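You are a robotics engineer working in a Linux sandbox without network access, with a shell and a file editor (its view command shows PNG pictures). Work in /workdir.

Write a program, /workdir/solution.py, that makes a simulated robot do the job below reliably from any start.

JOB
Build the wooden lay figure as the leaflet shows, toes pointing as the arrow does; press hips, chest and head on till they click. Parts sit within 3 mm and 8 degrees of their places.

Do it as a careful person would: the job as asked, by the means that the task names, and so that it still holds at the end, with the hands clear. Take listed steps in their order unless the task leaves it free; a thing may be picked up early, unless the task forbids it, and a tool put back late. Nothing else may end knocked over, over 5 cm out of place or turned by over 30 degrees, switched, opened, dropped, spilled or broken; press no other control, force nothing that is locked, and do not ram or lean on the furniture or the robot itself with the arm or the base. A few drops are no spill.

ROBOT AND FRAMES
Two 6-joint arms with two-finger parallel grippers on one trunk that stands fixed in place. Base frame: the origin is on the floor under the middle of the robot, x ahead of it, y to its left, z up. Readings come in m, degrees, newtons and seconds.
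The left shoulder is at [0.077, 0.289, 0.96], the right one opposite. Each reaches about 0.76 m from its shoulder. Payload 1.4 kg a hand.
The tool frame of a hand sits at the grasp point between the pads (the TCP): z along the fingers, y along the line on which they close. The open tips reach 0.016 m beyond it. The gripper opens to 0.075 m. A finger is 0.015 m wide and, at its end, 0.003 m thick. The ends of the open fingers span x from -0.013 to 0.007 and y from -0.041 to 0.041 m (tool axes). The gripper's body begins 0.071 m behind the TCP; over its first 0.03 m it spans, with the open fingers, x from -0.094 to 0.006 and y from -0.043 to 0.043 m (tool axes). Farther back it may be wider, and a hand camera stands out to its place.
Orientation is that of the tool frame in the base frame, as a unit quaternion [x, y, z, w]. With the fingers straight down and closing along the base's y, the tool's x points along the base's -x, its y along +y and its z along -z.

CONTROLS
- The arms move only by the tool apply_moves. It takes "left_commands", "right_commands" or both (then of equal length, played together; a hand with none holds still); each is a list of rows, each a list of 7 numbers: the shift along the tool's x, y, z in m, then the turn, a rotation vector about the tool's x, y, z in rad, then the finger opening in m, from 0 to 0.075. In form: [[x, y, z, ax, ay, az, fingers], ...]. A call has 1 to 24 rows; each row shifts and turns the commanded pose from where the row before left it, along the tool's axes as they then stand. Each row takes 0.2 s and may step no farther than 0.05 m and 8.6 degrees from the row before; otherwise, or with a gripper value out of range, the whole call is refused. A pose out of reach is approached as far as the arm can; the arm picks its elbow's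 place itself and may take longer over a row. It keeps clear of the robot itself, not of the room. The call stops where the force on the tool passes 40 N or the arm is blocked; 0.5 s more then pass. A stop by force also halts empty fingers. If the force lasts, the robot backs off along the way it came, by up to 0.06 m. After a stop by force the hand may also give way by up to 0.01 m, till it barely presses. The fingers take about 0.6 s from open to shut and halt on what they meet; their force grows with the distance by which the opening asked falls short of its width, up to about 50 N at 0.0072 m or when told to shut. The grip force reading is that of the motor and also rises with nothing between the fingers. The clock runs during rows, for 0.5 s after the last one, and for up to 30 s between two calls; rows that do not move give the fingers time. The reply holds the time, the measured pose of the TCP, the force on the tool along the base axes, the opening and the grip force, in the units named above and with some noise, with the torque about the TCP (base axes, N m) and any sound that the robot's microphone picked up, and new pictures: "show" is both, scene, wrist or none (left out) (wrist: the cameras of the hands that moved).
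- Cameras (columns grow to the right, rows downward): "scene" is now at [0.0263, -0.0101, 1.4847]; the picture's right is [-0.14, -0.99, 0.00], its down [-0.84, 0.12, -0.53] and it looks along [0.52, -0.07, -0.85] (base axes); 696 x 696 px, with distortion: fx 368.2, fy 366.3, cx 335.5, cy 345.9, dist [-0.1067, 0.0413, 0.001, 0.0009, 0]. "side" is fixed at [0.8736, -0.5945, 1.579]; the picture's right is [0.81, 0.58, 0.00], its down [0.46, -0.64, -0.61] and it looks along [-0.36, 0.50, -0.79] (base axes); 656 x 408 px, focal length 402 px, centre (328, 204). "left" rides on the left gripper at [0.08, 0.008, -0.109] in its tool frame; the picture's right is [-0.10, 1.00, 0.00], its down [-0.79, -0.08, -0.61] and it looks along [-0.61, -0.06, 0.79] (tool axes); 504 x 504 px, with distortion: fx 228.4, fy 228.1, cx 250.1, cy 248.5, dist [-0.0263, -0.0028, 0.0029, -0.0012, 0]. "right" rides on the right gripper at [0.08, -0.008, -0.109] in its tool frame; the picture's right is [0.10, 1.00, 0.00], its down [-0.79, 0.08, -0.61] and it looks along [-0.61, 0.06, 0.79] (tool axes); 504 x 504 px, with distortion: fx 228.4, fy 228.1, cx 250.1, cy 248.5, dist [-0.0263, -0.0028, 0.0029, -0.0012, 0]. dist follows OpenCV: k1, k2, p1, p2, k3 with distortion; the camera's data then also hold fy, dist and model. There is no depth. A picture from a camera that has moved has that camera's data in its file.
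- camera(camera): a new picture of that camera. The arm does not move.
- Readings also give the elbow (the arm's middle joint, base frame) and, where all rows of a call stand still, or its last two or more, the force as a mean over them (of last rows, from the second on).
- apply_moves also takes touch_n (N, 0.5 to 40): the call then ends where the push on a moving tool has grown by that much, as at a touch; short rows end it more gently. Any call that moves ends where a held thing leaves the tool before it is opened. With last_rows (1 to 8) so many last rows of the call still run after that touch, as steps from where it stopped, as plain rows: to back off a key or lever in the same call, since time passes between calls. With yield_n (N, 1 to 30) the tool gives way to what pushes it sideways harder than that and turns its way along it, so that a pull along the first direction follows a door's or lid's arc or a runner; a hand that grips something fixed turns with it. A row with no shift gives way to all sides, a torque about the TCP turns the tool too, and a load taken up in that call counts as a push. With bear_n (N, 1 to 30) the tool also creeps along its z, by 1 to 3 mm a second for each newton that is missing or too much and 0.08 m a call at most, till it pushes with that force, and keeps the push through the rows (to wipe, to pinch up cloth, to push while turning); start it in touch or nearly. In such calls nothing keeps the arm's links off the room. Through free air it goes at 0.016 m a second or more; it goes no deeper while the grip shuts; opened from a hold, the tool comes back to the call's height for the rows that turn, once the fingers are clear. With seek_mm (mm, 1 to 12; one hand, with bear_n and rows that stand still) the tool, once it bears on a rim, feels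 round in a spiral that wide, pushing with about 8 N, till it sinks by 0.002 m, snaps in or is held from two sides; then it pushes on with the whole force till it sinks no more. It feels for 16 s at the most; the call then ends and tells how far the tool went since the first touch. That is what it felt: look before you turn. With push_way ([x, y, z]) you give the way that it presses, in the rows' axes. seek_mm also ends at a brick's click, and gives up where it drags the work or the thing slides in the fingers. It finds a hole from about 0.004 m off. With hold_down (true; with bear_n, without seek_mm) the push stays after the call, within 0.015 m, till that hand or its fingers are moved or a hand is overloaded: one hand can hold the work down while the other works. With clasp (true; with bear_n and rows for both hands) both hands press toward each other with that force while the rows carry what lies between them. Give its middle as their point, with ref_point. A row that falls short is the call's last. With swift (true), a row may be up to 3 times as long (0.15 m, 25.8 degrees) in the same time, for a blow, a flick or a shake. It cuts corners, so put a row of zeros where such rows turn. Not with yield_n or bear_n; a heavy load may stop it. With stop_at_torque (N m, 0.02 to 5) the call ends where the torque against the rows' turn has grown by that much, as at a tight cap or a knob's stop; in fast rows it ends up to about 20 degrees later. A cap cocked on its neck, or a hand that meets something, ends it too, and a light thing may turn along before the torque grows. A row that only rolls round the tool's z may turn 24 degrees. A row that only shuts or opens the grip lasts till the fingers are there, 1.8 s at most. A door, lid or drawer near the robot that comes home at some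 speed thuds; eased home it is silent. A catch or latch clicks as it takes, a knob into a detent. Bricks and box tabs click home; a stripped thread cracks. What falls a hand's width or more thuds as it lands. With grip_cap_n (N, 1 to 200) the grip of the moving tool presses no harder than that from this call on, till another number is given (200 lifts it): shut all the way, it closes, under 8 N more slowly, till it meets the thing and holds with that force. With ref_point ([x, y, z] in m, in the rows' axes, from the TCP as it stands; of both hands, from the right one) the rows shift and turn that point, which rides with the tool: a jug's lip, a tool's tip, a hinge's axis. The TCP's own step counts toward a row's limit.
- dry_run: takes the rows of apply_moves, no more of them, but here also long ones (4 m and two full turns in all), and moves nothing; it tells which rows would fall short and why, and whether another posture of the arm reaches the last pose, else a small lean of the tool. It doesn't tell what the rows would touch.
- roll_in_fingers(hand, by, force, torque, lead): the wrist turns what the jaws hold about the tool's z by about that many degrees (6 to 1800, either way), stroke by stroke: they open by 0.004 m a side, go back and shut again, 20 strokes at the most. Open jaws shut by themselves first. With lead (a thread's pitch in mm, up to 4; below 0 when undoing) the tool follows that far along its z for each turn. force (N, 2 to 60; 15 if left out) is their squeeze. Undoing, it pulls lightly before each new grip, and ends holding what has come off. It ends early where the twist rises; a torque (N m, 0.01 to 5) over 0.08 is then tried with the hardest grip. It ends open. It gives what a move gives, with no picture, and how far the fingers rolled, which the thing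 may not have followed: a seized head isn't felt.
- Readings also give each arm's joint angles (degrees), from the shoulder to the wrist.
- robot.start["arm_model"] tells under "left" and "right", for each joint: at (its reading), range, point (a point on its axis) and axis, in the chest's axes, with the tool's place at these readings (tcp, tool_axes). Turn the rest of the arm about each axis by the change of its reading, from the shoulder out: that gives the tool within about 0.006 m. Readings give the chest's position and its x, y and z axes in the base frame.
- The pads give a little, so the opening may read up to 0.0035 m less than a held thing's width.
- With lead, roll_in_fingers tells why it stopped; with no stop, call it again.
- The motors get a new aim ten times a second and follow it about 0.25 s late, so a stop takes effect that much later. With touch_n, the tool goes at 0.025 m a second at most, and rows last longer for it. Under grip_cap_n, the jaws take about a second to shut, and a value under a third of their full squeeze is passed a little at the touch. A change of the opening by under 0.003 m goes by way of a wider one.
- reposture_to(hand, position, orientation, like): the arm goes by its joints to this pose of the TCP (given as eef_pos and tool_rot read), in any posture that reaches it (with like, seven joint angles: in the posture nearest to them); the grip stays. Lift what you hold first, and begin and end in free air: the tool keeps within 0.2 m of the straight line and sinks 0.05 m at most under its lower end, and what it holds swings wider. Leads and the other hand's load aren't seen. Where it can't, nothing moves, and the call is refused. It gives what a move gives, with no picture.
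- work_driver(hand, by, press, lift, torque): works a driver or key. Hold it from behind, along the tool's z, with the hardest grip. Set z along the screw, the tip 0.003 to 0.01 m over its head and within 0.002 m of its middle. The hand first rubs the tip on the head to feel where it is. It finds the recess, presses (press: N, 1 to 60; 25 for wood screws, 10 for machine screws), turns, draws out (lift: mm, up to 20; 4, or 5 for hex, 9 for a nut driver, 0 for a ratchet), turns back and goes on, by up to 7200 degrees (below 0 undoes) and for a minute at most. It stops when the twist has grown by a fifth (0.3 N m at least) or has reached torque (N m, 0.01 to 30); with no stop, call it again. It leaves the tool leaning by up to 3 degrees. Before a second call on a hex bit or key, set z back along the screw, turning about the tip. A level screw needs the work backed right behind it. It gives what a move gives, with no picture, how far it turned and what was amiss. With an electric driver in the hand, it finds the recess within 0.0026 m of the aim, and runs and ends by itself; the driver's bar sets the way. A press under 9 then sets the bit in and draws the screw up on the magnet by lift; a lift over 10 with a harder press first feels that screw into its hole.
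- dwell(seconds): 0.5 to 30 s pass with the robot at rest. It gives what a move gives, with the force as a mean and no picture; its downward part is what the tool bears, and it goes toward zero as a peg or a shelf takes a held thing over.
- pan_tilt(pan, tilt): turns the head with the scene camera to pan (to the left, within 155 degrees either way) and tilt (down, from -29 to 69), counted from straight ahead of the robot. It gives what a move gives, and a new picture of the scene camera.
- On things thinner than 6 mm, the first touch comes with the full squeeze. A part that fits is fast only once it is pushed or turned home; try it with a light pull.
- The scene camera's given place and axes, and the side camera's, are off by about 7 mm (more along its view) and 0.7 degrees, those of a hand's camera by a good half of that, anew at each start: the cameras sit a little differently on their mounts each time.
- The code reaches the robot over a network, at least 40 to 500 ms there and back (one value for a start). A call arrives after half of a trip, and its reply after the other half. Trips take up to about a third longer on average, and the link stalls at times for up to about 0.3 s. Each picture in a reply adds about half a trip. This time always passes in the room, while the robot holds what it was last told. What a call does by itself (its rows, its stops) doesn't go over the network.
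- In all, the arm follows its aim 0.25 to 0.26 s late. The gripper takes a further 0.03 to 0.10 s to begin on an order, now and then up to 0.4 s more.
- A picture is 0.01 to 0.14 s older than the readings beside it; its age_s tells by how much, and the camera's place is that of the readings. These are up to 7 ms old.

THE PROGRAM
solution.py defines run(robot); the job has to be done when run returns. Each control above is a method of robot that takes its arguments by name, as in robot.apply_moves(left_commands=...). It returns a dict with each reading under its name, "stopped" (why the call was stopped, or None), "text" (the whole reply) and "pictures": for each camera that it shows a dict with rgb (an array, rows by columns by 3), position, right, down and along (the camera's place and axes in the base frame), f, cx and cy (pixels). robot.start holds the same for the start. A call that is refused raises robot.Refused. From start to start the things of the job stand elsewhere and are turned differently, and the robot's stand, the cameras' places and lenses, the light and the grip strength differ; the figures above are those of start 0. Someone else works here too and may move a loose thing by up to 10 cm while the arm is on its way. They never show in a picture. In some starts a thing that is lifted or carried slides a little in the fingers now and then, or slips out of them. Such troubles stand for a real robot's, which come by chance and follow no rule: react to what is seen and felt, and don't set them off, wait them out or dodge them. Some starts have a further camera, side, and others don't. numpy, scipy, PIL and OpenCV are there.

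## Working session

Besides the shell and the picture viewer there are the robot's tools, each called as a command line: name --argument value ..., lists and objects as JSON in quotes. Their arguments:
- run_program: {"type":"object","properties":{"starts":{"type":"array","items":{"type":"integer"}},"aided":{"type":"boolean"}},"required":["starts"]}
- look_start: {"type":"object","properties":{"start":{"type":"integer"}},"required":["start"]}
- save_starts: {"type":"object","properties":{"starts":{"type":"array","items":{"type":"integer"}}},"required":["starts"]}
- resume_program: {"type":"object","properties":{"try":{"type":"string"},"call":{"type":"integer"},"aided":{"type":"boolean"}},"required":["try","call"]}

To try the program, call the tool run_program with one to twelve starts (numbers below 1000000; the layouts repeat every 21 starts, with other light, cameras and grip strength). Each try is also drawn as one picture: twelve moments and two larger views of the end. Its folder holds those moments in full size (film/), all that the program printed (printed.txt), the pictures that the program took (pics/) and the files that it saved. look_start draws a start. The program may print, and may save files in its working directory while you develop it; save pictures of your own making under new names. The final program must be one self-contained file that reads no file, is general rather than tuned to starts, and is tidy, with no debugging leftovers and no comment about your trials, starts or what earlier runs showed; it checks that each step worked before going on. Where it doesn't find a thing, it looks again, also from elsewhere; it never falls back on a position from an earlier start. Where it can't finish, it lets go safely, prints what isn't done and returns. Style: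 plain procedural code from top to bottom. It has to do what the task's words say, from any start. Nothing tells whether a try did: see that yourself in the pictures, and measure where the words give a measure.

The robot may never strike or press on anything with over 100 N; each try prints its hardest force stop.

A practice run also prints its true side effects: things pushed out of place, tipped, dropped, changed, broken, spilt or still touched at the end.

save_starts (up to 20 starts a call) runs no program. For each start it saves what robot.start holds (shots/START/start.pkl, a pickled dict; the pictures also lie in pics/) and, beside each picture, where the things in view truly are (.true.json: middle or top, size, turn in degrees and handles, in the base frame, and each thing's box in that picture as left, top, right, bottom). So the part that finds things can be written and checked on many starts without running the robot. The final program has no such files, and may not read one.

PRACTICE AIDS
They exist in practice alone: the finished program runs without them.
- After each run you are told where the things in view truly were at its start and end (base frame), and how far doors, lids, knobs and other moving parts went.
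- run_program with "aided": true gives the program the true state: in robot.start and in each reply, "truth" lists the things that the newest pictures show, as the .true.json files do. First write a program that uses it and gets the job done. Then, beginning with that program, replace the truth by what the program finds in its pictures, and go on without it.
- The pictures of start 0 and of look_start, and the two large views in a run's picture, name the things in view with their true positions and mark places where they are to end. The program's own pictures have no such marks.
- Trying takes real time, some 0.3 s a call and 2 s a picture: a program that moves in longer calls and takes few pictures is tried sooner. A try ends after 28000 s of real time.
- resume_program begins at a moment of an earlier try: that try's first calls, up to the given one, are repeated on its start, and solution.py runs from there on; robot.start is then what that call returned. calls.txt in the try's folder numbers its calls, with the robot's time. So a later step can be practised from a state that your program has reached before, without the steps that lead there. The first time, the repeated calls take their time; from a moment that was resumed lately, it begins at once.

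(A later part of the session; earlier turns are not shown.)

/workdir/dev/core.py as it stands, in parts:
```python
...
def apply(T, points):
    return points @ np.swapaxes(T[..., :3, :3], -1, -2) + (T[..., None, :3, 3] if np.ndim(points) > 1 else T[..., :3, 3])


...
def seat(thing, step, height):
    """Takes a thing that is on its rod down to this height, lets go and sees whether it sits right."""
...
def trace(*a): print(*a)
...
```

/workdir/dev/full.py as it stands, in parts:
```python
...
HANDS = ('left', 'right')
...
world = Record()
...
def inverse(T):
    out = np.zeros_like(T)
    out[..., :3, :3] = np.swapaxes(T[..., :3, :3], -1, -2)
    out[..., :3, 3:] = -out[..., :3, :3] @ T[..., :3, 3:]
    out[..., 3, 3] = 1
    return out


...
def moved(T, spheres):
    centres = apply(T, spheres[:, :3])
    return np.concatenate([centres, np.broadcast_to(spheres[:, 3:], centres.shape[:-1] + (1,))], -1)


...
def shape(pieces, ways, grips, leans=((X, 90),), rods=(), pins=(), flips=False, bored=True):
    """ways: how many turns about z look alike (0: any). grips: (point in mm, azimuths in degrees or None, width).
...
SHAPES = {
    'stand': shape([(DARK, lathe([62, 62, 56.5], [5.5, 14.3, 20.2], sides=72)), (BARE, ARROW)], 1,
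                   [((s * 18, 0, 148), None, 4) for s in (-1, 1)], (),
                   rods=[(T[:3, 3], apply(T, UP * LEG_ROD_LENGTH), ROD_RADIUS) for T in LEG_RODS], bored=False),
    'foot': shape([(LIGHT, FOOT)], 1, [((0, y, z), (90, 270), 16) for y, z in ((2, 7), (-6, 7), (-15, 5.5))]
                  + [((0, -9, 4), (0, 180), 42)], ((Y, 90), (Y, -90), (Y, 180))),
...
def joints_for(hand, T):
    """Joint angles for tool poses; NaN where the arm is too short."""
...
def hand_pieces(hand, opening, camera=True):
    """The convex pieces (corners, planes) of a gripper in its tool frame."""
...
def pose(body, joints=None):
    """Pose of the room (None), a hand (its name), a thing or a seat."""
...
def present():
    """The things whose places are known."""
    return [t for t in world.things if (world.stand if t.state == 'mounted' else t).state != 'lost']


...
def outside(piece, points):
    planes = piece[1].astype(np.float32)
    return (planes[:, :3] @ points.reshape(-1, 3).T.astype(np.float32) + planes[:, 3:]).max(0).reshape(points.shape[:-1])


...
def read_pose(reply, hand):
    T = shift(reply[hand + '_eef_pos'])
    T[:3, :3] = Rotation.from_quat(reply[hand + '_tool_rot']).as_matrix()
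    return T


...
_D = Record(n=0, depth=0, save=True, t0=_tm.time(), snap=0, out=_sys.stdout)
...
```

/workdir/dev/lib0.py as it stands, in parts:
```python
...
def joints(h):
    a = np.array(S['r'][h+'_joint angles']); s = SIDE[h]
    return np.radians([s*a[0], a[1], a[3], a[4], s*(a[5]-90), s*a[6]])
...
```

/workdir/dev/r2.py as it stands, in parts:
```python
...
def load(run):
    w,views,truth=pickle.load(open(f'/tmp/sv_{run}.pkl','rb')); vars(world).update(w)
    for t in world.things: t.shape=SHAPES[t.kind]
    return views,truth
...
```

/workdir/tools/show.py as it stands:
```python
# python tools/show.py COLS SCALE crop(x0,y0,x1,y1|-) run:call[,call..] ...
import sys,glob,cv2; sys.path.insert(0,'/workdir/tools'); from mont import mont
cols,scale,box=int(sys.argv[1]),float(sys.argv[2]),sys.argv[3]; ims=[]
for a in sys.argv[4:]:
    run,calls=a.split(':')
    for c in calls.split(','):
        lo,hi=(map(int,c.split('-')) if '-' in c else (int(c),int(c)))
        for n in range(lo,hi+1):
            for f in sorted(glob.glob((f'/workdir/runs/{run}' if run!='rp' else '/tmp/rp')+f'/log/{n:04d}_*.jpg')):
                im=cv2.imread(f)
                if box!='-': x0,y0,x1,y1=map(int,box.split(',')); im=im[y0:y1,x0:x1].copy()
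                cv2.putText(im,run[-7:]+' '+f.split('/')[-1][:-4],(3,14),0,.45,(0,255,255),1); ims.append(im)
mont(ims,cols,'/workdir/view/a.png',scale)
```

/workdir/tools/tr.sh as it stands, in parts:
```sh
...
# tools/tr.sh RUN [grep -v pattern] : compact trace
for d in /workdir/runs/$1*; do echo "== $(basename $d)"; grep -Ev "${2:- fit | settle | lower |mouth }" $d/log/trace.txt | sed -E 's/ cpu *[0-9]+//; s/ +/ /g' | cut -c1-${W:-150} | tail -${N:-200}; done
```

```bash
cd /workdir; f(){ grep -Ev "stock| found | aim | miss| fit | lower |mouth " runs/026_start$1/log/trace.txt | sed -E 's/ cpu *[0-9]+//; s/ +/ /g' | cut -c1-150; }; for s in 4 5 9; do echo == $s; f $s | grep -E "press|heard|SETBACK|seated (hips|chest|head)|push" | awk '{print} /pop/{n++} n>=1{k++} k>7{exit}'; done; for s in 0 2 3 6 7; do echo == $s; f $s | grep -E "press |heard|seated (hips|chest|head)|push" | grep -v "seat \[" | cut -d']' -f2- | tr '\n' ';' | cut -c1-1500; echo; done
```

```text
== 4
[ 134 293s] SETBACK the foot did not find its rod
[ 134 293s] SETBACK the foot did not find its rod
[ 142 314s] ['heard: thud'] stopped in row 4 (right hand): the held thing left the tool; the commanded pose is now the measured one
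[ 142 315s] SETBACK the foot slipped out of the fingers
[ 142 315s] SETBACK the foot slipped out of the fingers
[ 142 315s] SETBACK the foot slipped out of the fingers
[ 244 549s] SETBACK the foot is not where it should be
[ 244 549s] SETBACK the foot is not where it should be
[ 497 1113s] seated hips [ 1.75 -0.6 ]
[ 497 1113s] press hips seat [0.413, 0.003, 0.889]
[ 497 1113s] press with right [ 0.01 270. 20. 2.52]
[ 505 1132s] press 0 [ 1.01 -0.52 2.2 ] [-1.0, 0.8, 1.9]
[ 506 1132s] ['heard: snap'] None
[ 506 1134s] press 2 [ 1.22 -0.42 1.12] [-2.2, -1.4, 2.2]
[ 560 1245s] push 1.5 [-0.79 0.87 0.94]
[ 564 1252s] seated chest [ 1.01 -0.38]
[ 564 1252s] press chest seat [0.414, 0.002, 0.933]
[ 564 1252s] press with right [ 0.01 270. 30. 3.35]
[ 572 1270s] press 0 [-0.49 -1.6 2. ] [-3.9, -4.6, -2.8]
[ 573 1270s] ['heard: snap'] None
[ 573 1272s] press 2 [-0.39 -0.89 0.72] [-1.8, -1.4, 0.7]
[ 599 1326s] push 1.5 [-0.49 -0.07 7.58]
[ 600 1329s] push 3 [-0.52 -0.25 6.09]
[ 601 1331s] push 4.5 [-0.71 0.07 4.45]
[ 605 1338s] seated head [ 5.16 -0. ]
[ 605 1338s] press head seat [0.414, 0.003, 0.987]
[ 605 1338s] press with right [ 0. 315. 30. 3.55]
[ 613 1356s] press 0 [ 1.72 -2.18 6.31] [1.3, -0.1, 2.3]
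[ 614 1358s] press 2 [ 2.76 -3.79 5.85] [1.9, 0.5, 3.3]
[ 615 1361s] press 4 [ 1.72 -2.37 5.08] [-2.0, -1.0, 2.0]
[ 616 1363s] press 6 [ 3.2 -3.09 4.3 ] [1.2, -0.7, 6.3]
[ 617 1365s] press 8 [ 4.58 -4.78 3.33] [-0.8, -0.9, 5.8]
[ 618 1368s] press 10 [ 6.91 -8.08 1.44] [0.2, 1.0, 10.1]
[ 619 1368s] ['heard: pop, snap'] None
[ 619 1370s] press 12 [-22.1 24.78 -43.76] [0.5, 0.3, 0.0]
[ 623 1380s] press hips seat [0.414, 0.002, 0.889]
[ 623 1380s] press with right [ 0.07 270. 65. 9.19]
[ 631 1397s] press 0 [ 0.16 -1.47 7.43] [-1.1, -0.8, 0.0]
[ 632 1397s] ['heard: snap'] None
[ 632 1400s] press 2 [ 0.27 -1.01 5.8 ] [-2.6, -1.2, 1.6]
[ 793 1775s] ['heard: pop'] None
== 5
[ 342 772s] push 1.5 [ 0.35 -0.48 1.03]
[ 346 778s] seated hips [ 0.9 -1.42]
[ 346 778s] press hips seat [0.487, 0.02, 0.889]
[ 346 778s] press with left [ 0.01 90. 25. 3.32]
[ 354 804s] press 0 [0.09 0.69 1.38] [-1.8, 1.2, 0.1]
[ 355 804s] ['heard: snap'] None
[ 355 807s] press 2 [-0.3 -0.03 0.12] [-0.1, -0.3, 1.9]
[ 461 1028s] seated chest [0.97 0.47]
[ 461 1028s] press chest seat [0.487, 0.019, 0.933]
[ 461 1028s] press with left [ 0.01 90. 35. 3.87]
[ 469 1047s] press 0 [0.3 1.27 2.4 ] [-0.4, 0.7, 1.1]
[ 470 1047s] ['heard: snap'] None
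[ 470 1050s] press 2 [0.43 1.26 0.1 ] [-1.4, 1.1, 1.5]
[ 497 1111s] push 1.5 [-0.33 -0.11 7.64]
[ 498 1114s] push 3 [0.02 0.26 6.2 ]
[ 499 1116s] push 4.5 [0.05 0.01 4.68]
[ 503 1123s] seated head [ 5.4 -0. ]
[ 503 1123s] press head seat [0.487, 0.019, 0.986]
[ 503 1123s] press with left [ 0. 60. 35. 4.37]
[ 511 1145s] press 0 [0.77 1.44 6.44] [-2.0, -0.2, 0.3]
[ 512 1148s] press 2 [0.75 3.14 6.11] [4.8, -3.3, 6.0]
[ 513 1150s] press 4 [1.64 3.26 4.93] [0.1, -0.5, 3.3]
[ 514 1152s] press 6 [1.39 3.46 4.13] [1.8, -0.4, 6.9]
[ 515 1155s] press 8 [1.35 3.04 2.76] [-0.4, 0.4, 6.9]
[ 516 1157s] press 10 [1.79 5.07 1.21] [-1.8, 0.0, 8.2]
[ 517 1157s] ['heard: snap'] None
[ 517 1159s] press 12 [-0.64 0.79 -2.27] [-1.7, 0.7, 11.2]
[ 683 1534s] ['heard: pop'] None
[ 686 1540s] press hips seat [0.486, 0.02, 0.889]
[ 686 1540s] press with left [ 0.07 90. 65. 9. ]
[ 694 1558s] press 0 [0.25 1.4 5.06] [-0.9, 0.3, 0.6]
[ 695 1558s] ['heard: snap'] None
[ 695 1560s] press 2 [0.64 1.6 4.7 ] [-0.1, -0.4, 3.1]
[ 745 1677s] ['heard: pop'] None
[ 749 1686s] SETBACK the left arm cannot reach
== 9
[ 193 497s] SETBACK the foot is not where it should be
[ 230 584s] SETBACK the foot is not where it should be
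[ 471 1165s] push 1.5 [ 0.3 -0.7 1.05]
[ 475 1172s] seated hips [ 1.27 -0.08]
[ 475 1172s] press hips seat [0.449, -0.008, 0.889]
[ 475 1172s] press with right [ 0.01 90. 20. 2.77]
[ 483 1192s] press 0 [0.19 0.21 1.05] [1.3, 1.9, 0.7]
[ 484 1192s] ['heard: snap'] None
[ 484 1195s] press 2 [ 0.14 -0.51 -0.52] [2.0, 0.6, 3.4]
[ 539 1320s] seated chest [1.03 0.45]
[ 539 1320s] press chest seat [0.45, -0.009, 0.933]
[ 539 1320s] press with right [ 0.01 90. 30. 3.53]
[ 547 1340s] press 0 [0.81 1.6 2.04] [2.3, 2.0, 1.6]
[ 548 1340s] ['heard: snap'] None
[ 548 1343s] press 2 [0.8 0.76 0.36] [0.2, 0.9, 2.9]
[ 577 1410s] push 1.5 [-0.07 -0.01 6.66]
[ 578 1413s] push 3 [-0.32 -0.05 5.11]
[ 579 1415s] push 4.5 [-0.36 -0.01 4.13]
[ 583 1423s] seated head [ 4.91 -0. ]
[ 583 1423s] press head seat [0.45, -0.008, 0.986]
[ 583 1423s] press with right [ 0. 135. 35. 3.7]
[ 591 1442s] press 0 [-3. 3.34 6.22] [-1.3, -0.8, 0.8]
[ 592 1445s] press 2 [-1.98 3.1 5.67] [0.2, 0.1, 1.8]
[ 593 1447s] press 4 [-0.92 3.16 5.09] [1.6, 2.1, 5.3]
[ 594 1450s] press 6 [-2.12 2.55 3.92] [0.1, 0.4, 6.9]
[ 595 1453s] press 8 [-1.53 1.28 2.45] [0.5, 0.7, 8.0]
[ 596 1453s] ['heard: snap'] None
[ 596 1455s] press 10 [ 0.37 -0.21 -1.91] [0.4, 0.4, 10.3]
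[ 748 1824s] ['heard: pop'] None
[ 752 1834s] press hips seat [0.45, -0.009, 0.889]
[ 752 1834s] press with left [ 0.07 90. 65. 8.97]
[ 760 1853s] press 0 [ 0.04 -1.58 5.04] [-0.9, 0.5, 0.9]
[ 761 1855s] press 2 [-0.39 -1.56 3.69] [-1.0, 0.1, 2.0]
[ 762 1858s] press 4 [-0.18 -1.76 3.08] [-0.7, -0.1, 5.4]
[ 763 1861s] press 6 [-0.1 -1.97 2.69] [-0.3, 0.4, 6.7]
[ 764 1864s] press 8 [ 0.28 -2.28 1.61] [-1.1, 0.9, 8.5]
== 0
 ['heard: thud'] None; seated hips [ 1.93 -0.49]; press with right [ 0.01 270. 35. 4.07]; press 0 [ 0.75 -2.66 2.22] [2.1, 0.4, 1.2]; ['heard: snap'] None; press 2 [-0.1 -1.58 0.76] [0.0, -0.1, 1.3]; seated chest [0.89 0.88]; press with right [ 0.01 270. 45. 5.32]; press 0 [ 0.26 -0.4 1.85] [-0.5, -0.6, -0.1]; ['heard: snap'] None; press 2 [ 1.72 -2.93 0.43] [-0.7, -0.9, 1.7]; push 1.5 [0.6 0.37 7.23]; push 3 [0.69 0.96 5.53]; push 4.5 [0.6 0.63 4.04]; seated head [5.15 0. ]; press with right [ 0. 300. 45. 5.27]; press 0 [ 1.97 -2.55 6.48] [2.4, 2.0, 3.2]; press 2 [ 2.3 -2.66 5.84] [1.8, 0.9, 2.6]; press 4 [ 1.12 -1.81 5.04] [-1.6, -1.1, 3.1]; press 6 [ 3.01 -1.39 3.62] [-5.2, -4.1, 2.3]; press 8 [ 3.45 -4.28 1.92] [-3.9, -3.0, 4.0]; press 10 [ 4.05 -4.93 0.36] [-0.6, 0.0, 9.1]; press 12 [ 6.81 -9.25 -1.48] [3.1, 0.5, 11.0]; ['heard: pop, snap'] None; press 14 [-19.7 20.13 -49.56] [3.2, 0.9, 7.1]; press with right [ 0.07 270. 65. 8.93]; press 0 [ 0.71 -2.75 8.31] [1.5, 3.5, 0.2]; ['heard: snap'] None; press 2 [ 1.03 -1.5 6.28] [0.1, 1.2, 2.2]; ['heard: pop'] None; press with left [ 0.04 270. 40. 4.94]; press 0 [-0.35 -3.08 0.2 ] [2.2, -1.2, 2.5]; press 2 [-1.61 -2.16 -8.76] [2.9, -1.9, 2.0]; press with left [ 0. 240. 40. 5.04]; press with left [ 0.07 270. 65. 10.02]; press 0 [ 0.67 -1.83 7.26] [1.1, -0.8, -0.3]; ['heard: snap'] None; press 2 [ 0.01 -0.5 4.95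] [-1.9, 2.1, 2.5]; ['heard: pop'] None; press with right [ 0.04 270. 45. 6.74]; press 0 [ 2.04 -2.12 1.1 ] [1.6, 0.7, 0

== 2
 ['heard: thud'] None; seated hips [ 1.5 -0.08]; press with right [ 0.01 270. 20. 2.48]; press 0 [ 0.9 -1. 1.41] [0.4, 0.9, 0.1]; ['heard: snap'] None; press 2 [ 1.01 -0.36 -1.54] [-4.9, -2.3, -0.1]; seated chest [1.04 1.32]; press with right [ 0.01 270. 30. 3.12]; press 0 [ 0.8 -0.23 0.44] [-1.4, -0.4, 0.2]; ['heard: snap'] None; press 2 [ 0.89 -0.08 -1.03] [-0.7, -1.1, 1.1]; push 1.5 [-0.72 0.37 6.86]; push 3 [-0.52 0.55 5.74]; push 4.5 [-0.27 1.13 4.24]; seated head [ 5.23 -0. ]; press with right [ 0. 300. 30. 3.45]; press 0 [ 1.81 -4.32 5.85] [6.2, 4.3, 5.1]; press 2 [ 0.59 -2.92 4.62] [0.9, 1.1, 2.8]; press 4 [ 1.4 -3.94 3.82] [3.5, 1.9, 7.2]; press 6 [ 0.33 -3.53 2.73] [1.4, 0.1, 7.1]; press 8 [ 0.3 -3.98 1.3 ] [-0.2, -0.7, 7.9]; ['heard: snap'] None; press 10 [-0.69 -1.1 -3.38] [-0.1, 0.8, 10.3];

== 3
 seated hips [ 1.32 -0.77]; press with left [ 0.01 270. 20. 2.84]; ['heard: snap'] None; press 0 [ 0.54 0.02 -0.09] [-0.1, -1.2, 3.2]; seated chest [1.03 0.38]; press with left [ 0.01 270. 30. 3.21]; press 0 [-0.46 -0.74 1.46] [0.5, -0.8, 2.0]; press 2 [-0.19 -0.4 0.58] [-1.6, 0.5, 0.6]; ['heard: snap'] None; press 4 [-1.09 0.66 -0.69] [0.4, -1.2, 4.3]; push 1.5 [ 0.96 -1.23 7.34]; push 3 [-0.02 -0.24 6.46]; push 4.5 [-0.11 -0.17 4.11]; seated head [4.89 0. ]; press with left [ 0. 240. 30. 3.48]; press 0 [-2.93 -2.92 5.88] [-1.2, 0.8, -0.1]; press 2 [-3.56 -3.34 5.56] [1.0, -1.1, 5.0]; press 4 [-2.54 -3.02 4.4 ] [0.2, 0.2, 5.3]; press 6 [-3.36 -3.19 3.67] [-1.6, 1.7, 4.6]; press 8 [-2.9 -2.61 2.54] [-1.6, 0.5, 6.6]; ['heard: snap'] None; press 10 [-2.3 -1.09 -1.87] [0.8, 0.2, 9.1];

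== 6
 push 1.5 [0.12 0.45 1.63]; seated hips [ 1.43 -0.25]; press with right [ 0.01 270. 25. 3.06]; press 0 [0.93 0.21 2.05] [0.2, 2.4, 1.6]; ['heard: snap'] None; press 2 [0.89 0.35 1.01] [0.9, 1.6, 3.5]; push 1.5 [-0.41 0.4 0.98]; seated chest [0.95 0.11]; press with right [ 0.01 270. 35. 4.05]; press 0 [ 0.75 -1.46 1.78] [-1.5, -1.3, 0.1]; ['heard: snap'] None; press 2 [ 0.76 -0.9 0.29] [0.3, -0.5, 3.8]; push 1.5 [-0.21 -0.12 6.94]; push 3 [-1.57 -0.74 5.64]; push 4.5 [-1.88 -0.71 3.64]; seated head [ 4.5 -0. ]; press with right [ 0. 300. 35. 4.2]; press 0 [ 2.69 -2.58 6.17] [1.4, 1.5, 2.3]; press 2 [ 2.82 -3.54 5.47] [2.3, 0.8, 3.8]; press 4 [ 4.15 -4.71 4.61] [1.0, 1.4, 5.6]; press 6 [ 3.13 -3.33 3.92] [0.7, 0.6, 5.7]; press 8 [ 6.51 -6.36 2.73] [-0.6, -1.2, 6.1]; press 10 [ 6.95 -8.31 1.15] [2.7, 1.5, 9.6]; ['heard: pop, snap'] None; press 12 [-25.5 27.69 -47.62] [-0.7, -1.3, 1.7]; press with right [ 0.07 270. 65. 9.07]; press 0 [0.62 0.04 7.48] [-1.5, -1.5, 1.4]; ['heard: snap'] None; press 2 [-0.1 0.14 6.16] [-3.0, -2.9, 2.6];

== 7
 push 1.5 [-0.37 0.32 2.4 ]; seated hips [ 1.1 -0.39]; press with right [ 0.01 270. 20. 2.73]; press 0 [ 0.44 -0.03 0.84] [0.7, 1.1, 1.8]; ['heard: snap'] None; press 2 [ 0.37 0.34 -0.13] [3.1, 1.6, 4.1]; push 1.5 [0.3 0.48 0.99]; seated chest [ 1.09 -0.67]; press with right [ 0.01 270. 30. 3.49]; press 0 [-0.22 -0.53 1.74] [0.3, 0.1, 0.6]; ['heard: snap'] None; press 2 [-0.12 -0.34 0.15] [-0.3, -0.2, 2.2]; push 1.5 [0.34 0.72 7.49]; push 3 [-0.15 0.44 6.19]; push 4.5 [0.06 0.47 4.71]; seated head [5.16 0. ]; press with right [ 0. 300. 35. 3.7]; press 0 [ 1.88 -1.97 6.11] [0.5, -0.4, 1.5]; press 2 [ 3.7 -3.98 5.48] [1.2, 1.5, 2.9]; press 4 [ 3.23 -3.64 4.49] [-1.7, -0.4, 2.6]; press 6 [ 4.35 -5. 3.63] [1.5, -0.1, 5.2]; press 8 [ 6.41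 -7.76 2.68] [1.1, 1.2, 7.4]; press 10 [ 9.06 -11.04 -0.05] [1.6, 1.9, 8.3]; ['heard: pop'] None; press 12 [-26.82 32.59 -50.34] [-1.1, -0.8, 0.9]; press with right [ 0.07 270. 65. 9.5 ]; press 0 [ 0.03 -2. 6.97] [-1.6, -0.6, 0.3]; ['heard: snap'] None; press 2 [ 0.05 -0.84 5.44] [-2.0, -0.8, 2.9]; press with right [ 0.04 270. 30. 3.55]; press 0 [ 0.31 -1.01 0.5 ] [0.1, -0.9, 2.7]; press 2 [-0.29 0.04 -0.29] [-0.4, 0.0, 1.5]; press 4 [-0.39 -0.15 -0.96] [0.0, 0.1, 4.8]; press 6 [ 0.07 0.47 -1.67] [-2.5, -0.3, 4.5]; press 8 [ 0. 0.96 -2.05] [-0.2, 0.6, 8.7]; press 10 [ 0.07 1.08 -2.43] [-1.0, -0.6, 10.1]; press 12 [-0.17 0.94 -2.91] [-1.2, -1.6, 11.7]; press 14 [-0.38 1.4 -3.6 ] [-0.4, -0.4, 14.5]; press 16 [-0.79 1.35 -3.99] [0.0, 1.8, 17.7]; pres
```

```bash
cd /workdir; g(){ awk -v a=$2 -v b=$3 '{n=substr($0,2,4)+0} n>=a && n<=b' runs/026_start$1/log/trace.txt | grep -Ev "stock| found " | sed -E 's/ cpu *[0-9]+//; s/ +/ /g' | cut -c1-150; }; g 4 772 800; echo; g 5 655 690; echo; g 5 715 750; echo; g 9 725 752
```

```text
[ 772 1727s] lower [ 7.45 -0.88 0.54 9.63] [-0.5, -0.4, 0.5]
[ 773 1729s] lower [ 2. -1.33 0.76 5.16] [0.1, 1.3, -1.0]
[ 774 1730s] fit l+r hand 35/0.97 stand 0/0.00 hips 16/1.00 chest 104/1.00 head 97/1.00 open 16.0
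[ 774 1730s] mouth [-0.35 0.25 -5.49]
[ 774 1730s] seat hand@[0.411, 0.078, 1.057] lean28 hand seat [0.412, 0.075, 1.052] 
[ 775 1732s] lower [ 0. -0.11 0.3 2.79] [-0.2, 0.9, 0.2]
[ 778 1737s] fit l+r hand 55/0.89 stand 0/0.00 hips 25/1.00 chest 97/1.00 head 83/1.00
[ 778 1737s] seated hand [-0.7 -3.19]
[ 778 1737s] inspect hand seat [0.412, 0.076, 1.052]
[ 783 1752s] fit l+r hand 43/1.00 stand 0/0.00
[ 783 1752s] seated hand [ -1.65 -21.09]
[ 783 1752s] mend hand seat [0.412, 0.076, 1.052]
[ 786 1763s] fit r hand 29/0.90 stand 0/0.00
[ 789 1769s] fit r hand 33/0.82 stand 0/0.00
[ 790 1772s] miss [-0.98 -0.39 -0.74]
[ 793 1775s] ['heard: pop'] None
[ 794 1781s] seat hand@[0.413, 0.075, 1.053] lean28 hand seat [0.413, 0.075, 1.052] 
[ 797 1786s] fit l+r hand 33/1.00 stand 0/0.00 hips 0/0.00 chest 21/1.00 head 55/1.00
[ 797 1786s] seated hand [-0.74 1.05]
[ 797 1786s] press chest seat [0.415, 0.002, 0.933]
[ 797 1786s] press with right [ 0.04 270. 25. 3.07]
[ 800 1791s] fit r stand 38/1.00 hips 27/1.00 chest 55/0.93 head 46/1.00

[ 657 1475s] fit l+r hand 37/0.97 stand 0/0.00 hips 25/1.00 chest 62/0.87 head 82/1.00 open 16.7
[ 658 1478s] aim [0.64 0.26 5.08]
[ 659 1480s] lower [11.39 0.07 -0.82 9.87] [-1.0, -0.8, -0.2]
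[ 660 1482s] lower [ 6.69 -0.28 -0.48 8.21] [0.2, -0.5, 1.1]
[ 661 1484s] lower [ 2. -0.42 0.39 2.43] [0.2, 0.3, 0.9]
[ 662 1485s] fit l+r hand 31/1.00 stand 0/0.00 hips 25/1.00 chest 85/0.92 head 82/1.00 open 16.7
[ 662 1485s] mouth [-0.25 0.31 -8.78]
[ 662 1485s] seat hand@[0.487, -0.054, 1.054] lean28 hand seat [0.487, -0.053, 1.052] 
[ 663 1487s] lower [0. 0.56 0.51 0.48] [0.6, -0.4, 0.9]
[ 666 1492s] fit l+r hand 54/1.00 stand 0/0.00 hips 35/0.97 chest 89/0.92 head 71/1.00
[ 666 1492s] seated hand [-0.83 2.52]
[ 666 1492s] inspect hand seat [0.487, -0.053, 1.052]
[ 671 1508s] fit l+r hand 63/0.97 stand 0/0.00
[ 671 1508s] seated hand [-1.04 4.22]
[ 671 1508s] mend hand seat [0.487, -0.053, 1.052]
[ 674 1518s] fit l hand 28/1.00 stand 0/0.00
[ 677 1525s] fit l hand 31/1.00 stand 0/0.00
[ 678 1528s] miss [-1.42 1.49 -0.11]
[ 679 1529s] miss [ 0.16 -0.87 0.6 ]
[ 683 1534s] ['heard: pop'] None
[ 683 1536s] seat hand@[0.485, -0.054, 1.051] lean28 hand seat [0.486, -0.054, 1.052] 
[ 686 1540s] fit l+r hand 30/1.00 stand 0/0.00 hips 0/0.00 chest 17/1.00 head 50/1.00
[ 686 1540s] seated hand [-1.69 -4.06]
[ 686 1540s] press hips seat [0.486, 0.02, 0.889]
[ 686 1540s] press with left [ 0.07 90. 65. 9. ]
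[ 689 1547s] fit l stand 9/1.00 hips 42/1.00 chest 56/0.96 head 14/1.00

[ 717 1611s] fit l+r hand 33/1.00 stand 0/0.00 hips 25/1.00 chest 35/0.97 head 24/1.00
[ 717 1611s] seated hand [-0.92 -3.44]
[ 717 1611s] inspect hand seat [0.487, -0.054, 1.051]
[ 721 1623s] fit l+r hand 61/0.97 stand 0/0.00
[ 721 1623s] seated hand [-1.25 -7.35]
[ 721 1623s] pick hand@[0.316, -0.363, 0.739] lean0 left cost 3.6 tilt 55
[ 724 1634s] fit l hand 36/1.00
[ 727 1640s] fit l hand 45/0.89
[ 728 1642s] miss [-2.31 -0.38 -1.63]
[ 729 1644s] miss [-0.04 -0.04 -0.86]
[ 733 1651s] fit l hand 14/0.86 open 13.2
[ 733 1651s] thread hand@[0.311, -0.358, 0.754] lean9 hand seat [0.487, 0.093, 1.052]
[ 737 1663s] fit l+r hand 18/1.00 stand 0/0.00 hips 0/0.00 chest 33/0.88 head 71/1.00 open 12.7
[ 740 1669s] fit l+r hand 17/1.00 stand 0/0.00 hips 0/0.00 chest 39/1.00 head 79/1.00 open 12.7
[ 741 1672s] aim [-6.17 -1.57 -1.96]
[ 742 1674s] aim [-4.66 -2.51 -0.33]
[ 743 1675s] aim [-3.9 -2.69 0.14]
[ 744 1677s] aim [-4.39 -2.32 -0.03]
[ 745 1677s] ['heard: pop'] None
[ 745 1679s] lower [ 6.48 -3.25 -1.18 2.56] [-1.0, 1.4, -1.1]
[ 746 1681s] lower [ 2. -3.31 -0.69 0.22] [0.5, -0.1, 0.9]
[ 747 1682s] fit l+r hand 18/1.00 stand 0/0.00 hips 3/0.33 chest 56/0.98 head 89/0.60 open 12.6
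[ 747 1682s] mouth [ -6.73 -26.86 -13.66]
[ 749 1686s] fit l+r hand 18/1.00 stand 0/0.00 hips 0/0.00 chest 44/1.00 head 87/0.99 open 12.6
[ 749 1686s] SETBACK the left arm cannot reach
[ 749 1686s] SETBACK the left arm cannot reach
[ 749 1686s] CAUGHT the left arm cannot reach
[ 749 1686s] recover

[ 725 1769s] aim [ 0.21 -0.55 4.18]
[ 726 1771s] lower [10.79 -0.25 0.21 12.29] [-0.1, 0.7, 0.2]
[ 727 1773s] lower [ 6.39 -0.02 0.66 8.29] [0.2, 0.0, 0.1]
[ 728 1775s] lower [ 2. -1.07 -0.47 3.84] [-0.8, 0.3, 0.8]
[ 729 1776s] fit l+r hand 35/0.97 stand 4/1.00 hips 35/1.00 chest 95/1.00 head 83/0.98 open 15.6
[ 729 1776s] mouth [-0.36 -0.62 -6.91]
[ 729 1776s] seat hand@[0.449, -0.082, 1.055] lean28 hand seat [0.449, -0.081, 1.051] 
[ 730 1779s] lower [0. 0.32 0.07 0.65] [-0.4, 0.3, -0.5]
[ 733 1784s] fit l+r hand 53/1.00 stand 4/1.00 hips 45/1.00 chest 92/1.00 head 74/1.00
[ 733 1784s] seated hand [-0.63 -2.53]
[ 733 1784s] inspect hand seat [0.449, -0.081, 1.051]
[ 738 1800s] fit l+r hand 52/1.00 stand 0/0.00
[ 738 1800s] seated hand [-1.26 -8.23]
[ 738 1800s] mend hand seat [0.45, -0.081, 1.051]
[ 741 1812s] fit l hand 28/1.00 stand 0/0.00
[ 744 1819s] fit l hand 32/1.00 stand 0/0.00
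[ 745 1822s] miss [ 0.66 -0.6 0.87]
[ 748 1824s] ['heard: pop'] None
[ 749 1829s] seat hand@[0.451, -0.082, 1.051] lean28 hand seat [0.449, -0.082, 1.051] 
[ 752 1834s] fit l+r hand 25/0.28 stand 0/0.00 hips 0/0.00 chest 8/0.00 head 8/0.00
[ 752 1834s] press hips seat [0.45, -0.009, 0.889]
[ 752 1834s] press with left [ 0.07 90. 65. 8.97]
```

```bash
cd /workdir; for s in 0 2 3 6 7; do echo == $s; grep -E "seated (hand|foot)|mend|inspect" runs/026_start$s/log/trace.txt | sed -E 's/ cpu *[0-9]+//; s/ +/ /g; s/seat \[.*, (.*),.*\]/\1/' | cut -d']' -f2- | tr '\n' ';'; echo; done
cat > dev/calls.py <<'E'
import sys,pickle,numpy as np
from scipy.spatial.transform import Rotation as R
np.set_printoptions(precision=1,suppress=True,linewidth=200)
run,a,b=sys.argv[1],int(sys.argv[2]),int(sys.argv[3]); prev={}
for n in range(a-1,b+1):
    name,kw,e=pickle.load(open(f'/workdir/runs/{run}/log/{n:04d}.pkl','rb'))
    for h in 'left','right':
        p,r=np.array(e[h+'_eef_pos']),R.from_quat(e[h+'_tool_rot'])
        if h+'_commands' in kw and n>=a:
            rows=np.array(kw[h+'_commands']); q=prev[h][1]; d=np.zeros(3); q0=q
            for row in rows: d+=q.apply(row[:3]); q=q*R.from_rotvec(row[3:6])
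            print(n,h[0],len(rows),'cmd',d*1e3,np.degrees((q*q0.inv()).as_rotvec()),'got',(p-prev[h][0])*1e3,np.degrees((r*q0.inv()).as_rotvec()),'F',e[h+'_contact_force'],'T',e[h+'_ft_torque'],'op',round(e[h+'_opening']*1e3,1),e.get('heard') or '')
        prev[h]=p,r
E
python dev/calls.py 026_start4 789 796; python dev/calls.py 026_start9 744 751;  python dev/calls.py 026_start5 678 685; python tools/show.py 4 .5 - 026_start4:778,783,789,797
```

```text
== 0
 seated foot [-0.13 2.64]; seated foot [0.17 0.8 ]; seated hand [-0.72 0.74]; inspect hand 0.065; seated hand [-0.79 2.46];
== 2
 seated foot [0.41 0.25]; seated foot [0.09 1.88]; seated hand [-0.59 -1.79]; inspect hand -0.12; seated hand [-1.41 -0.52]; seated hand [-1.59 -0.85]; inspect hand 0.026; seated hand [-1.48 -1.08]; inspect foot -0.065; seated foot [0.18 1.97]; inspect foot -0.029; seated foot [-0.13 3.49];
== 3
 seated foot [ 0.57 -0.13]; seated foot [ 0.19 -8.18]; inspect foot 0.044; seated foot [ 0.11 -9.71]; mend foot 0.043; seated foot [ 0.3 -1.55]; seated hand [-0.84 -0.55]; inspect hand 0.096; seated hand [-1.66 -3.3 ]; seated hand [-0.97 -1.25]; inspect hand -0.05; seated hand [-1.7 0.47]; inspect foot 0.006; seated foot [-0.14 0.98]; inspect foot 0.041; seated foot [ 0.42 -2.72];
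== 6
 seated foot [-0.01 1.59]; seated foot [0.09 1.3 ]; seated hand [-1.05 0.04]; inspect hand -0.074; seated hand [-1.41 -0.01]; seated hand [-0.65 0.05]; inspect hand 0.073; seated hand [-1.07 1.21]; inspect foot -0.019; seated foot [0.24 1.83]; inspect foot 0.017; seated foot [0.17 0.98];
== 7
 seated foot [0.04 1.77]; seated foot [-0.22 1.16]; seated hand [-0.73 2.53]; inspect hand -0.086; seated hand [-1.81 12.03]; mend hand -0.086; seated hand [-0.48 -1.07]; inspect hand -0.084; seated hand [-1.9 2.68]; seated hand [-0.6 -0.1]; inspect hand 0.062; seated hand [-1.83 -3.6 ]; inspect foot -0.03; seated foot [0.26 5.37]; mend foot -0.031; inspect foot -0.03; seated foot [0.21 3.62]; inspect foot 0.005; seated foot [0.19 1.73];
789 r 1 cmd [0. 0. 0.] [0. 0. 0.] got [0. 0. 0.] [ 0.  -0.1 -0. ] F [-1.1, -1.4, 0.7] T [0.01, 0.02, -0.01] op 29.0 
790 r 9 cmd [10.2  5.3 -3. ] [ 0.2 -0.5 -0.7] got [ 9.9  5.5 -2.1] [ 0.5 -0.5 -0.5] F [-1.9, -0.4, -0.7] T [0.0, 0.01, -0.03] op 29.0 
791 r 1 cmd [0. 0. 0.] [0. 0. 0.] got [0.6 0.4 0.8] [-0.1 -0.3  0.1] F [-1.2, -0.2, -0.5] T [-0.01, 0.02, 0.0] op 19.6 
792 r 1 cmd [0. 0. 0.] [0. 0. 0.] got [ 0.1 -0.1  0.1] [0. 0. 0.] F [-0.7, -1.1, 0.0] T [0.0, 0.02, 0.01] op 13.0 
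793 r 15 cmd [ 4.2  1.3 -0. ] [ 1.5 11.1 20.4] got [ 4.8  1.4 -0.1] [ 1.5 10.9 19.9] F [-1.2, -1.0, 0.1] T [0.01, -0.01, -0.01] op 13.0 pop
794 r 6 cmd [-3.7  0.2  1.5] [-0.   0.7  0.5] got [-2.4  0.9  0.2] [-0.2  0.7  0.9] F [-0.3, -0.7, -0.8] T [0.02, -0.05, 0.0] op 13.0 
795 r 1 cmd [0. 0. 0.] [0. 0. 0.] got [-0.4  0.3  0.1] [0. 0. 0.] F [-0.8, -0.4, -0.4] T [0.02, -0.02, -0.01] op 25.9 
796 r 11 cmd [-19.1 -31.3  16.4] [-0.  -0.   0.2] got [-18.9 -29.7  16.5] [0.3 0.2 0. ] F [1.7, 2.9, -1.0] T [0.03, -0.03, -0.07] op 25.9 
744 l 1 cmd [0. 0. 0.] [0. 0. 0.] got [ 0.   0.  -0.1] [ 0.   0.  -0.1] F [-0.5, 0.5, 0.5] T [0.04, 0.02, 0.0] op 27.9 
745 l 10 cmd [  3.7 -10.1  -7.1] [ 0.2  0.  -0.4] got [  3.5 -10.6  -9.3] [ 0.2  0.2 -0.6] F [-1.3, 1.0, -0.9] T [-0.01, 0.0, -0.01] op 27.9 
746 l 1 cmd [0. 0. 0.] [ 0. -0.  0.] got [ 0.9 -0.1 -0.8] [0.1 0.  0.2] F [-1.1, 1.1, -0.8] T [0.0, 0.0, -0.02] op 19.0 
747 l 1 cmd [0. 0. 0.] [0. 0. 0.] got [ 0.1 -0.4  0.5] [-0.1 -0.  -0.2] F [-1.8, 0.8, -0.5] T [-0.03, 0.01, -0.01] op 13.6 
748 l 10 cmd [ 0.8 -0.4 -1.5] [ 0.4 -4.3  7.5] got [ 2.2 -1.2 -1.6] [ 0.5 -4.5  7.7] F [0.8, -1.3, 1.0] T [-0.01, 0.02, 0.01] op 13.6 pop
749 l 5 cmd [-1.5  0.7  0.7] [-0.1  0.2 -0. ] got [-0.7  0.9  0.2] [-0.1  0.2 -0.1] F [0.2, 0.0, 0.2] T [-0.02, -0.06, 0.01] op 13.6 
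750 l 1 cmd [0. 0. 0.] [0. 0. 0.] got [-0.4 -0.3  0. ] [ 0.1 -0.1  0.1] F [1.0, -0.7, 0.4] T [0.01, -0.04, -0.01] op 26.3 
751 l 11 cmd [-20.4  29.5  16.3] [0.  0.  0.1] got [-20.6  28.5  17.1] [-0.3 -0.   0.2] F [2.3, -2.5, 1.1] T [0.0, -0.04, -0.02] op 26.3 
678 l 10 cmd [ 6.7 -9.9 -3.9] [-0.1  0.6 -0.4] got [ 8.7 -9.8 -2.9] [ 0.1  0.4 -0.1] F [-0.8, 0.6, -0.8] T [0.02, -0.03, 0.0] op 28.7 
679 l 5 cmd [-1.3  0.4 -1.2] [-0.1  0.2 -0.1] got [-1.6 -0.8 -2.3] [-0.2  0.5 -0.6] F [0.9, -1.0, 0.7] T [-0.01, 0.01, 0.0] op 28.7 
680 l 1 cmd [0. 0. 0.] [0. 0. 0.] got [ 0.   0.  -0.1] [ 0.1 -0.1  0.3] F [1.0, -0.3, 0.7] T [0.01, -0.02, 0.0] op 19.7 
681 l 1 cmd [0. 0. 0.] [0. 0. 0.] got [ 0.  -0.2 -0.1] [-0.1  0.1  0.2] F [0.7, -0.3, 1.2] T [0.0, 0.02, 0.01] op 13.5 
682 l 8 cmd [0.3 1.2 0.5] [-2.   1.  -3.2] got [0.5 1.6 1.1] [-1.8  0.9 -2.6] F [-1.0, 0.3, 0.1] T [0.02, 0.03, 0.0] op 13.5 
683 l 4 cmd [-0.2  0.2  0.4] [-0.1 -0.  -0.5] got [-1.1 -0.4  0.2] [-0.3  0.1 -0.8] F [0.0, 0.2, 0.5] T [0.02, -0.01, 0.03] op 13.5 pop
684 l 1 cmd [0. 0. 0.] [0. 0. 0.] got [-0.4 -0.3  0.1] [-0.   0.1 -0.4] F [-0.8, 0.5, 0.8] T [0.0, 0.03, 0.02] op 26.4 
685 l 11 cmd [-21.4  29.9  17. ] [-0.2  0.  -0.4] got [-19.4  28.3  14.6] [-0.   0.1 -0.4] F [0.6, -0.9, 0.0] T [0.0, -0.02, 0.01] op 26.4 
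```

View /workdir/view/a.png

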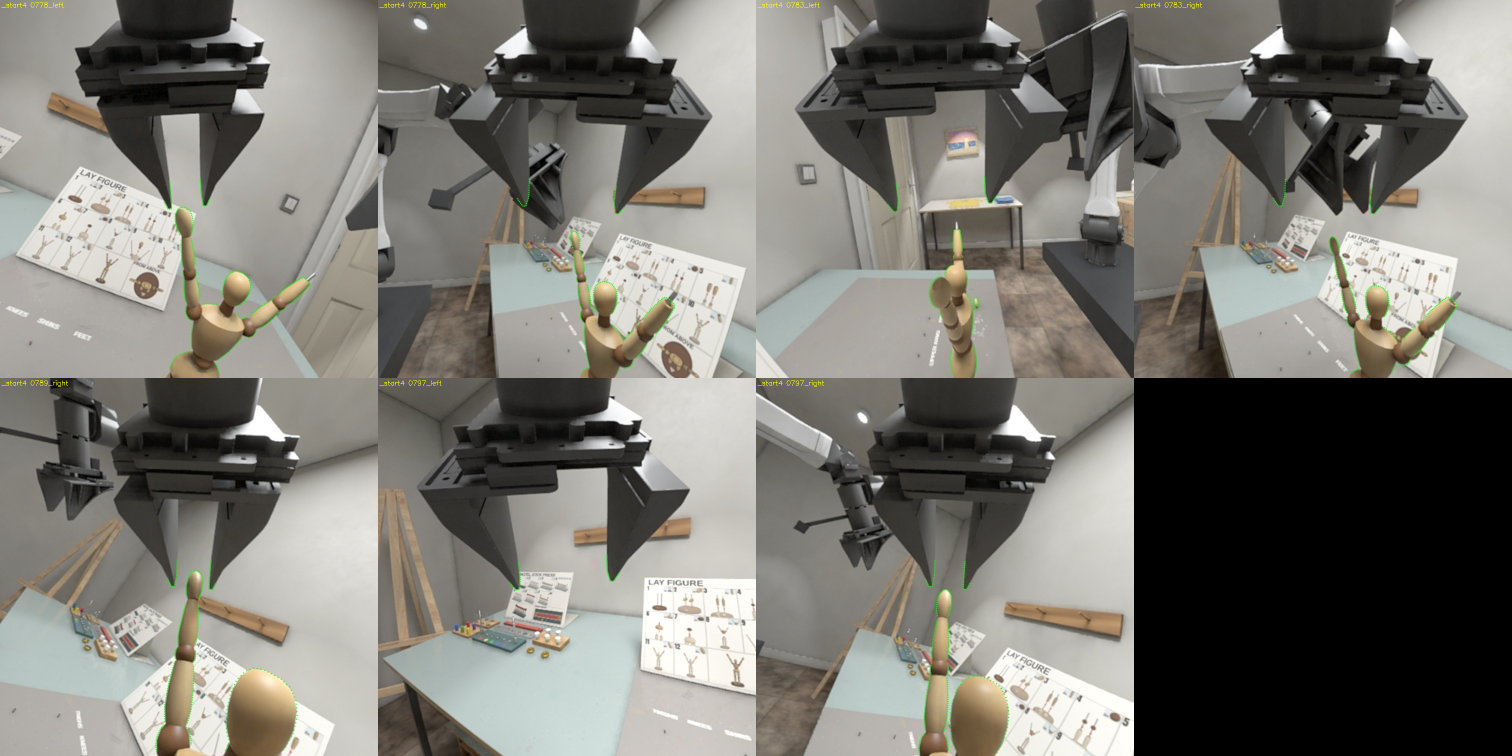

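```bash
cd /workdir; cat > dev/snap.py <<'E'
import sys,glob,pickle,os; sys.path.insert(0,'/workdir/dev')
import full; from full import *
full._D.save=False
def snap(run,n):
    f=[f for f in sorted(glob.glob(f'/workdir/runs/{run}/log/*.snap'),key=lambda f:(os.path.basename(f)[:4],os.path.getmtime(f))) if int(os.path.basename(f)[:4])<=n][-1]
    w,args=pickle.load(open(f,'rb')); vars(world).update(w)
    for t in world.things: t.shape=SHAPES[t.kind]
    return args
def call(run,n):
    name,kw,e=pickle.load(open(f'/workdir/runs/{run}/log/{n:04d}.pkl','rb'))
    for p in e['pictures'].values(): p['rgb']=cv2.imdecode(p['rgb'],1)
    return name,kw,e
def at(run,n):
    e=call(run,n)[2]
    for h in HANDS: world.joints[h]=joints_for(h,read_pose(e,h)); world.opening[h]=e[h+'_opening']
    return e
def gaps(hand,limit=.012):
    T=pose(hand); out=[]
    for name,piece in zip('f1 f2 f3 f1 f2 f3 body wrist cam bracket'.split(),hand_pieces(hand,world.opening[hand])):
        for t in present():
            s=moved(inverse(T)@pose(t),t.shape.spheres); g=(outside(piece,s[:,:3])-s[:,3]).min()
            if g<limit: out.append(f'{name}-{t.kind} {g*1e3:.1f}')
    return out
if __name__=='__main__':
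    run,hand,a,b=sys.argv[1],sys.argv[2],int(sys.argv[3]),int(sys.argv[4]); snap(run,a)
    for n in range(a,b+1): at(run,n); print(n,gaps(hand))
E
python dev/snap.py 026_start4 right 789 794; python dev/snap.py 026_start9 left 744 749; python dev/snap.py 026_start5 left 678 684; grep -n "mend hand" -A8 runs/026_start7/log/trace.txt | cut -c1-120
```

```text
789 ['f1-chest 10.9', 'f1-hand 6.0', 'f2-hand 9.0', 'f2-forearm 11.9', 'f1-hand 8.4', 'f2-hand 10.6', 'f2-forearm 11.9']
790 ['f1-hand 7.8', 'f2-hand 7.8', 'f2-forearm 11.2', 'f1-hand 5.7', 'f2-chest 12.0', 'f2-hand 5.7', 'f2-forearm 11.2']
791 ['f1-chest 8.5', 'f1-hand 3.5', 'f2-chest 8.5', 'f2-hand 3.5', 'f1-chest 6.9', 'f1-hand 0.6', 'f2-chest 6.9', 'f2-hand 1.2']
792 ['f1-chest 5.3', 'f1-hand 0.4', 'f2-chest 5.3', 'f2-hand 0.4', 'f1-chest 3.5', 'f1-hand -2.9', 'f2-chest 3.5', 'f2-hand -1.4']
793 ['f1-chest 6.4', 'f1-hand 1.7', 'f2-chest 6.4', 'f2-hand 1.7', 'f1-chest 2.6', 'f1-hand -2.9', 'f2-chest 2.9', 'f2-hand -1.5']
794 ['f1-chest 3.8', 'f1-hand -0.9', 'f2-chest 3.8', 'f2-hand -0.3', 'f1-chest 5.2', 'f1-hand -0.4', 'f2-chest 5.2', 'f2-hand -0.3']
744 ['f1-hand 7.3', 'f2-hand 9.7', 'f1-hand 6.5', 'f2-hand 9.7']
745 ['f1-hand 8.3', 'f2-hand 8.3', 'f2-forearm 10.9', 'f1-chest 9.8', 'f1-hand 4.4', 'f1-forearm 11.0', 'f2-chest 9.8', 'f2-hand 4.4', 'f2-forearm 10.9', 'cam-forearm 8.7']
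746 ['f1-chest 8.9', 'f1-hand 3.2', 'f1-forearm 10.3', 'f2-chest 8.8', 'f2-hand 3.2', 'f2-forearm 10.2', 'f1-chest 6.0', 'f1-hand 0.6', 'f1-forearm 10.3', 'f2-chest 6.0', 'f2-hand 0.6', 'f2-forearm 10.2', 'cam-forearm 8.5']
747 ['f1-chest 6.1', 'f1-hand 0.4', 'f1-forearm 11.0', 'f2-chest 6.1', 'f2-hand 0.4', 'f2-forearm 10.9', 'f1-chest 3.4', 'f1-hand -2.0', 'f1-forearm 11.0', 'f2-chest 3.4', 'f2-hand -2.0', 'f2-forearm 10.9', 'cam-forearm 8.0']
748 ['f1-chest 5.0', 'f1-hand -1.1', 'f1-forearm 10.7', 'f2-chest 5.0', 'f2-hand -1.1', 'f2-forearm 10.7', 'f1-chest 4.5', 'f1-hand -1.2', 'f1-forearm 10.7', 'f2-chest 4.5', 'f2-hand -1.2', 'f2-forearm 10.7']
749 ['f1-chest 5.2', 'f1-hand -1.0', 'f1-forearm 10.5', 'f2-chest 5.2', 'f2-hand -1.0', 'f2-forearm 10.4', 'f1-chest 4.3', 'f1-hand -1.4', 'f1-forearm 10.5', 'f2-chest 4.3', 'f2-hand -1.4', 'f2-forearm 10.4']
678 ['f1-hand 6.7', 'f2-hand 6.7', 'f1-hand 6.8', 'f2-hand 6.8']
679 ['f1-hand 9.1', 'f2-hand 9.1', 'f2-forearm 11.1', 'f1-chest 10.1', 'f1-hand 4.4', 'f1-forearm 11.4', 'f2-chest 10.1', 'f2-hand 4.4', 'f2-forearm 11.1']
680 ['f1-chest 10.1', 'f1-hand 4.6', 'f1-forearm 11.2', 'f2-chest 10.0', 'f2-hand 4.6', 'f2-forearm 11.0', 'f1-chest 5.5', 'f1-hand -0.2', 'f1-forearm 11.2', 'f2-chest 5.5', 'f2-hand -0.2', 'f2-forearm 11.0']
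681 ['f1-chest 7.1', 'f1-hand 1.6', 'f1-forearm 11.2', 'f2-chest 7.1', 'f2-hand 1.6', 'f2-forearm 11.0', 'f1-chest 2.3', 'f1-hand -3.4', 'f1-forearm 11.2', 'f2-chest 2.3', 'f2-hand -3.4', 'f2-forearm 11.0']
682 ['f1-chest 5.9', 'f1-hand 0.5', 'f1-forearm 11.4', 'f2-chest 5.9', 'f2-hand 0.9', 'f2-forearm 11.2', 'f1-chest 3.6', 'f1-hand -2.0', 'f1-forearm 11.4', 'f2-chest 3.6', 'f2-hand -2.0', 'f2-forearm 11.2']
683 ['f1-chest 7.0', 'f1-hand 1.7', 'f1-forearm 11.7', 'f2-chest 7.0', 'f2-hand 2.0', 'f2-forearm 11.6', 'f1-chest 2.4', 'f1-hand -3.1', 'f1-forearm 11.7', 'f2-chest 2.4', 'f2-hand -3.1', 'f2-forearm 11.6']
684 ['f1-hand 8.7', 'f2-hand 8.7', 'f2-forearm 11.8', 'f1-chest 8.4', 'f1-hand 2.9', 'f1-forearm 12.0', 'f2-chest 8.4', 'f2-hand 2.9', 'f2-forearm 11.8']
585:[ 796   1789s cpu 159] mend hand seat [0.447, -0.086, 1.052]
586-[ 799   1799s cpu 160]     fit l hand 10/0.00 stand 0/0.00
587-[ 802   1807s cpu 160]     fit l hand 33/1.00 stand 0/0.00
588-[ 803   1810s cpu 160]     miss [-1.58 -0.13 -0.37]
589-[ 807   1817s cpu 160]   seat hand@[0.446, -0.085, 1.052] lean28 hand seat [0.447, -0.085, 1.052] 
590-[ 810   1821s cpu 161]       fit l+r hand 32/0.91 stand 0/0.00 hips 0/0.00 chest 23/1.00 head 53/1.00
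591-[ 810   1821s cpu 161]     seated hand [-0.48 -1.07]
592-[ 810   1821s cpu 161] inspect hand seat [0.447, -0.084, 1.052]
593-[ 814   1835s cpu 162]     fit l+r hand 55/1.00 stand 0/0.00
```

```bash
cd /workdir; cat > /tmp/h.py <<'E'
import sys; sys.path.insert(0,'/workdir/dev')
from snap import *
for s in 0,2,3,4,5,6,7,9:
    run=f'026_start{s}'
    L=open(f'/workdir/runs/{run}/log/trace.txt').read().split('\n')
    for i,l in enumerate(L):
        if 'pick hand' in l:
            n=int(l[1:5]); f=glob.glob(f'/workdir/runs/{run}/log/{n:04d}_pick.snap')[0]
            w,(thing,move)=pickle.load(open(f,'rb')); vars(world).update(w)
            y=move.hold[:3,1]; az=np.degrees(np.arctan2(y[1],y[0]))%180
            ops=[];seat=[]
            for m in L[i+1:]:
                if ' pick ' in m or 'mend' in m or 'recover' in m: break
                if ' open ' in m: ops.append(m.split(' open ')[1])
                if 'seated hand' in m: seat.append(m.split('seated hand')[1])
            print(s,n,move.hand,f'closing {az:.0f} tilt {np.degrees(np.arccos(-move.hold[2,2])):.0f} cost {move.cost:.1f}', 'rest'*(move.rest is not None),ops,seat)
E
python /tmp/h.py
```

```text
0 793 right closing 120 tilt 49 cost 7.0 rest ['13.2', '13.2'] []
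0 812 right closing 135 tilt 55 cost 8.7 rest [] []
0 946 left closing 165 tilt 45 cost 1.3  ['15.8', '15.8', '15.8', '15.8'] [' [-0.72  0.74]', ' [-0.79  2.46]']
2 685 right closing 180 tilt 30 cost 1.1  ['16.8', '16.8', '16.8', '16.8'] [' [-0.59 -1.79]', ' [-1.41 -0.52]']
2 718 left closing 120 tilt 55 cost 3.6  ['13.5', '13.5', '13.5', '13.5', '13.5', '13.5', '13.5'] [' [-1.59 -0.85]', ' [-1.48 -1.08]']
3 630 left closing 180 tilt 49 cost 0.9  ['16.6', '16.6', '16.6', '16.6'] [' [-0.84 -0.55]', ' [-1.66 -3.3 ]']
3 662 right closing 165 tilt 49 cost 1.1  ['16.5', '16.5', '16.5', '16.5'] [' [-0.97 -1.25]', ' [-1.7   0.47]']
4 750 left closing 180 tilt 49 cost 0.9  ['17.2', '16.0', '16.0', '16.0'] [' [-0.7  -3.19]', ' [ -1.65 -21.09]']
5 631 right closing 180 tilt 49 cost 1.0  ['16.7', '16.7', '16.7', '16.7', '16.7', '16.7', '16.7'] [' [-0.83  2.52]', ' [-1.04  4.22]']
5 721 left closing 30 tilt 55 cost 3.6  ['13.2', '12.7', '12.7', '12.6', '12.6'] []
6 706 right closing 15 tilt 38 cost 1.0  ['16.5', '16.5', '16.5', '16.5'] [' [-1.05  0.04]', ' [-1.41 -0.01]']
6 738 right closing 105 tilt 30 cost 6.2 rest ['12.0', '12.0'] []
6 757 left closing 0 tilt 49 cost 0.9  ['16.9', '16.9', '16.9', '16.9'] [' [-0.65  0.05]', ' [-1.07  1.21]']
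7 761 right closing 165 tilt 38 cost 1.1  ['16.0', '16.0', '16.0', '16.0'] [' [-0.73  2.53]', ' [-1.81 12.03]']
7 814 left closing 30 tilt 55 cost 3.0  ['15.4', '15.4', '15.4', '15.4'] [' [-0.6 -0.1]', ' [-1.83 -3.6 ]']
9 707 right closing 15 tilt 49 cost 1.0  ['16.3', '15.6', '15.6', '15.6'] [' [-0.63 -2.53]', ' [-1.26 -8.23]']
```

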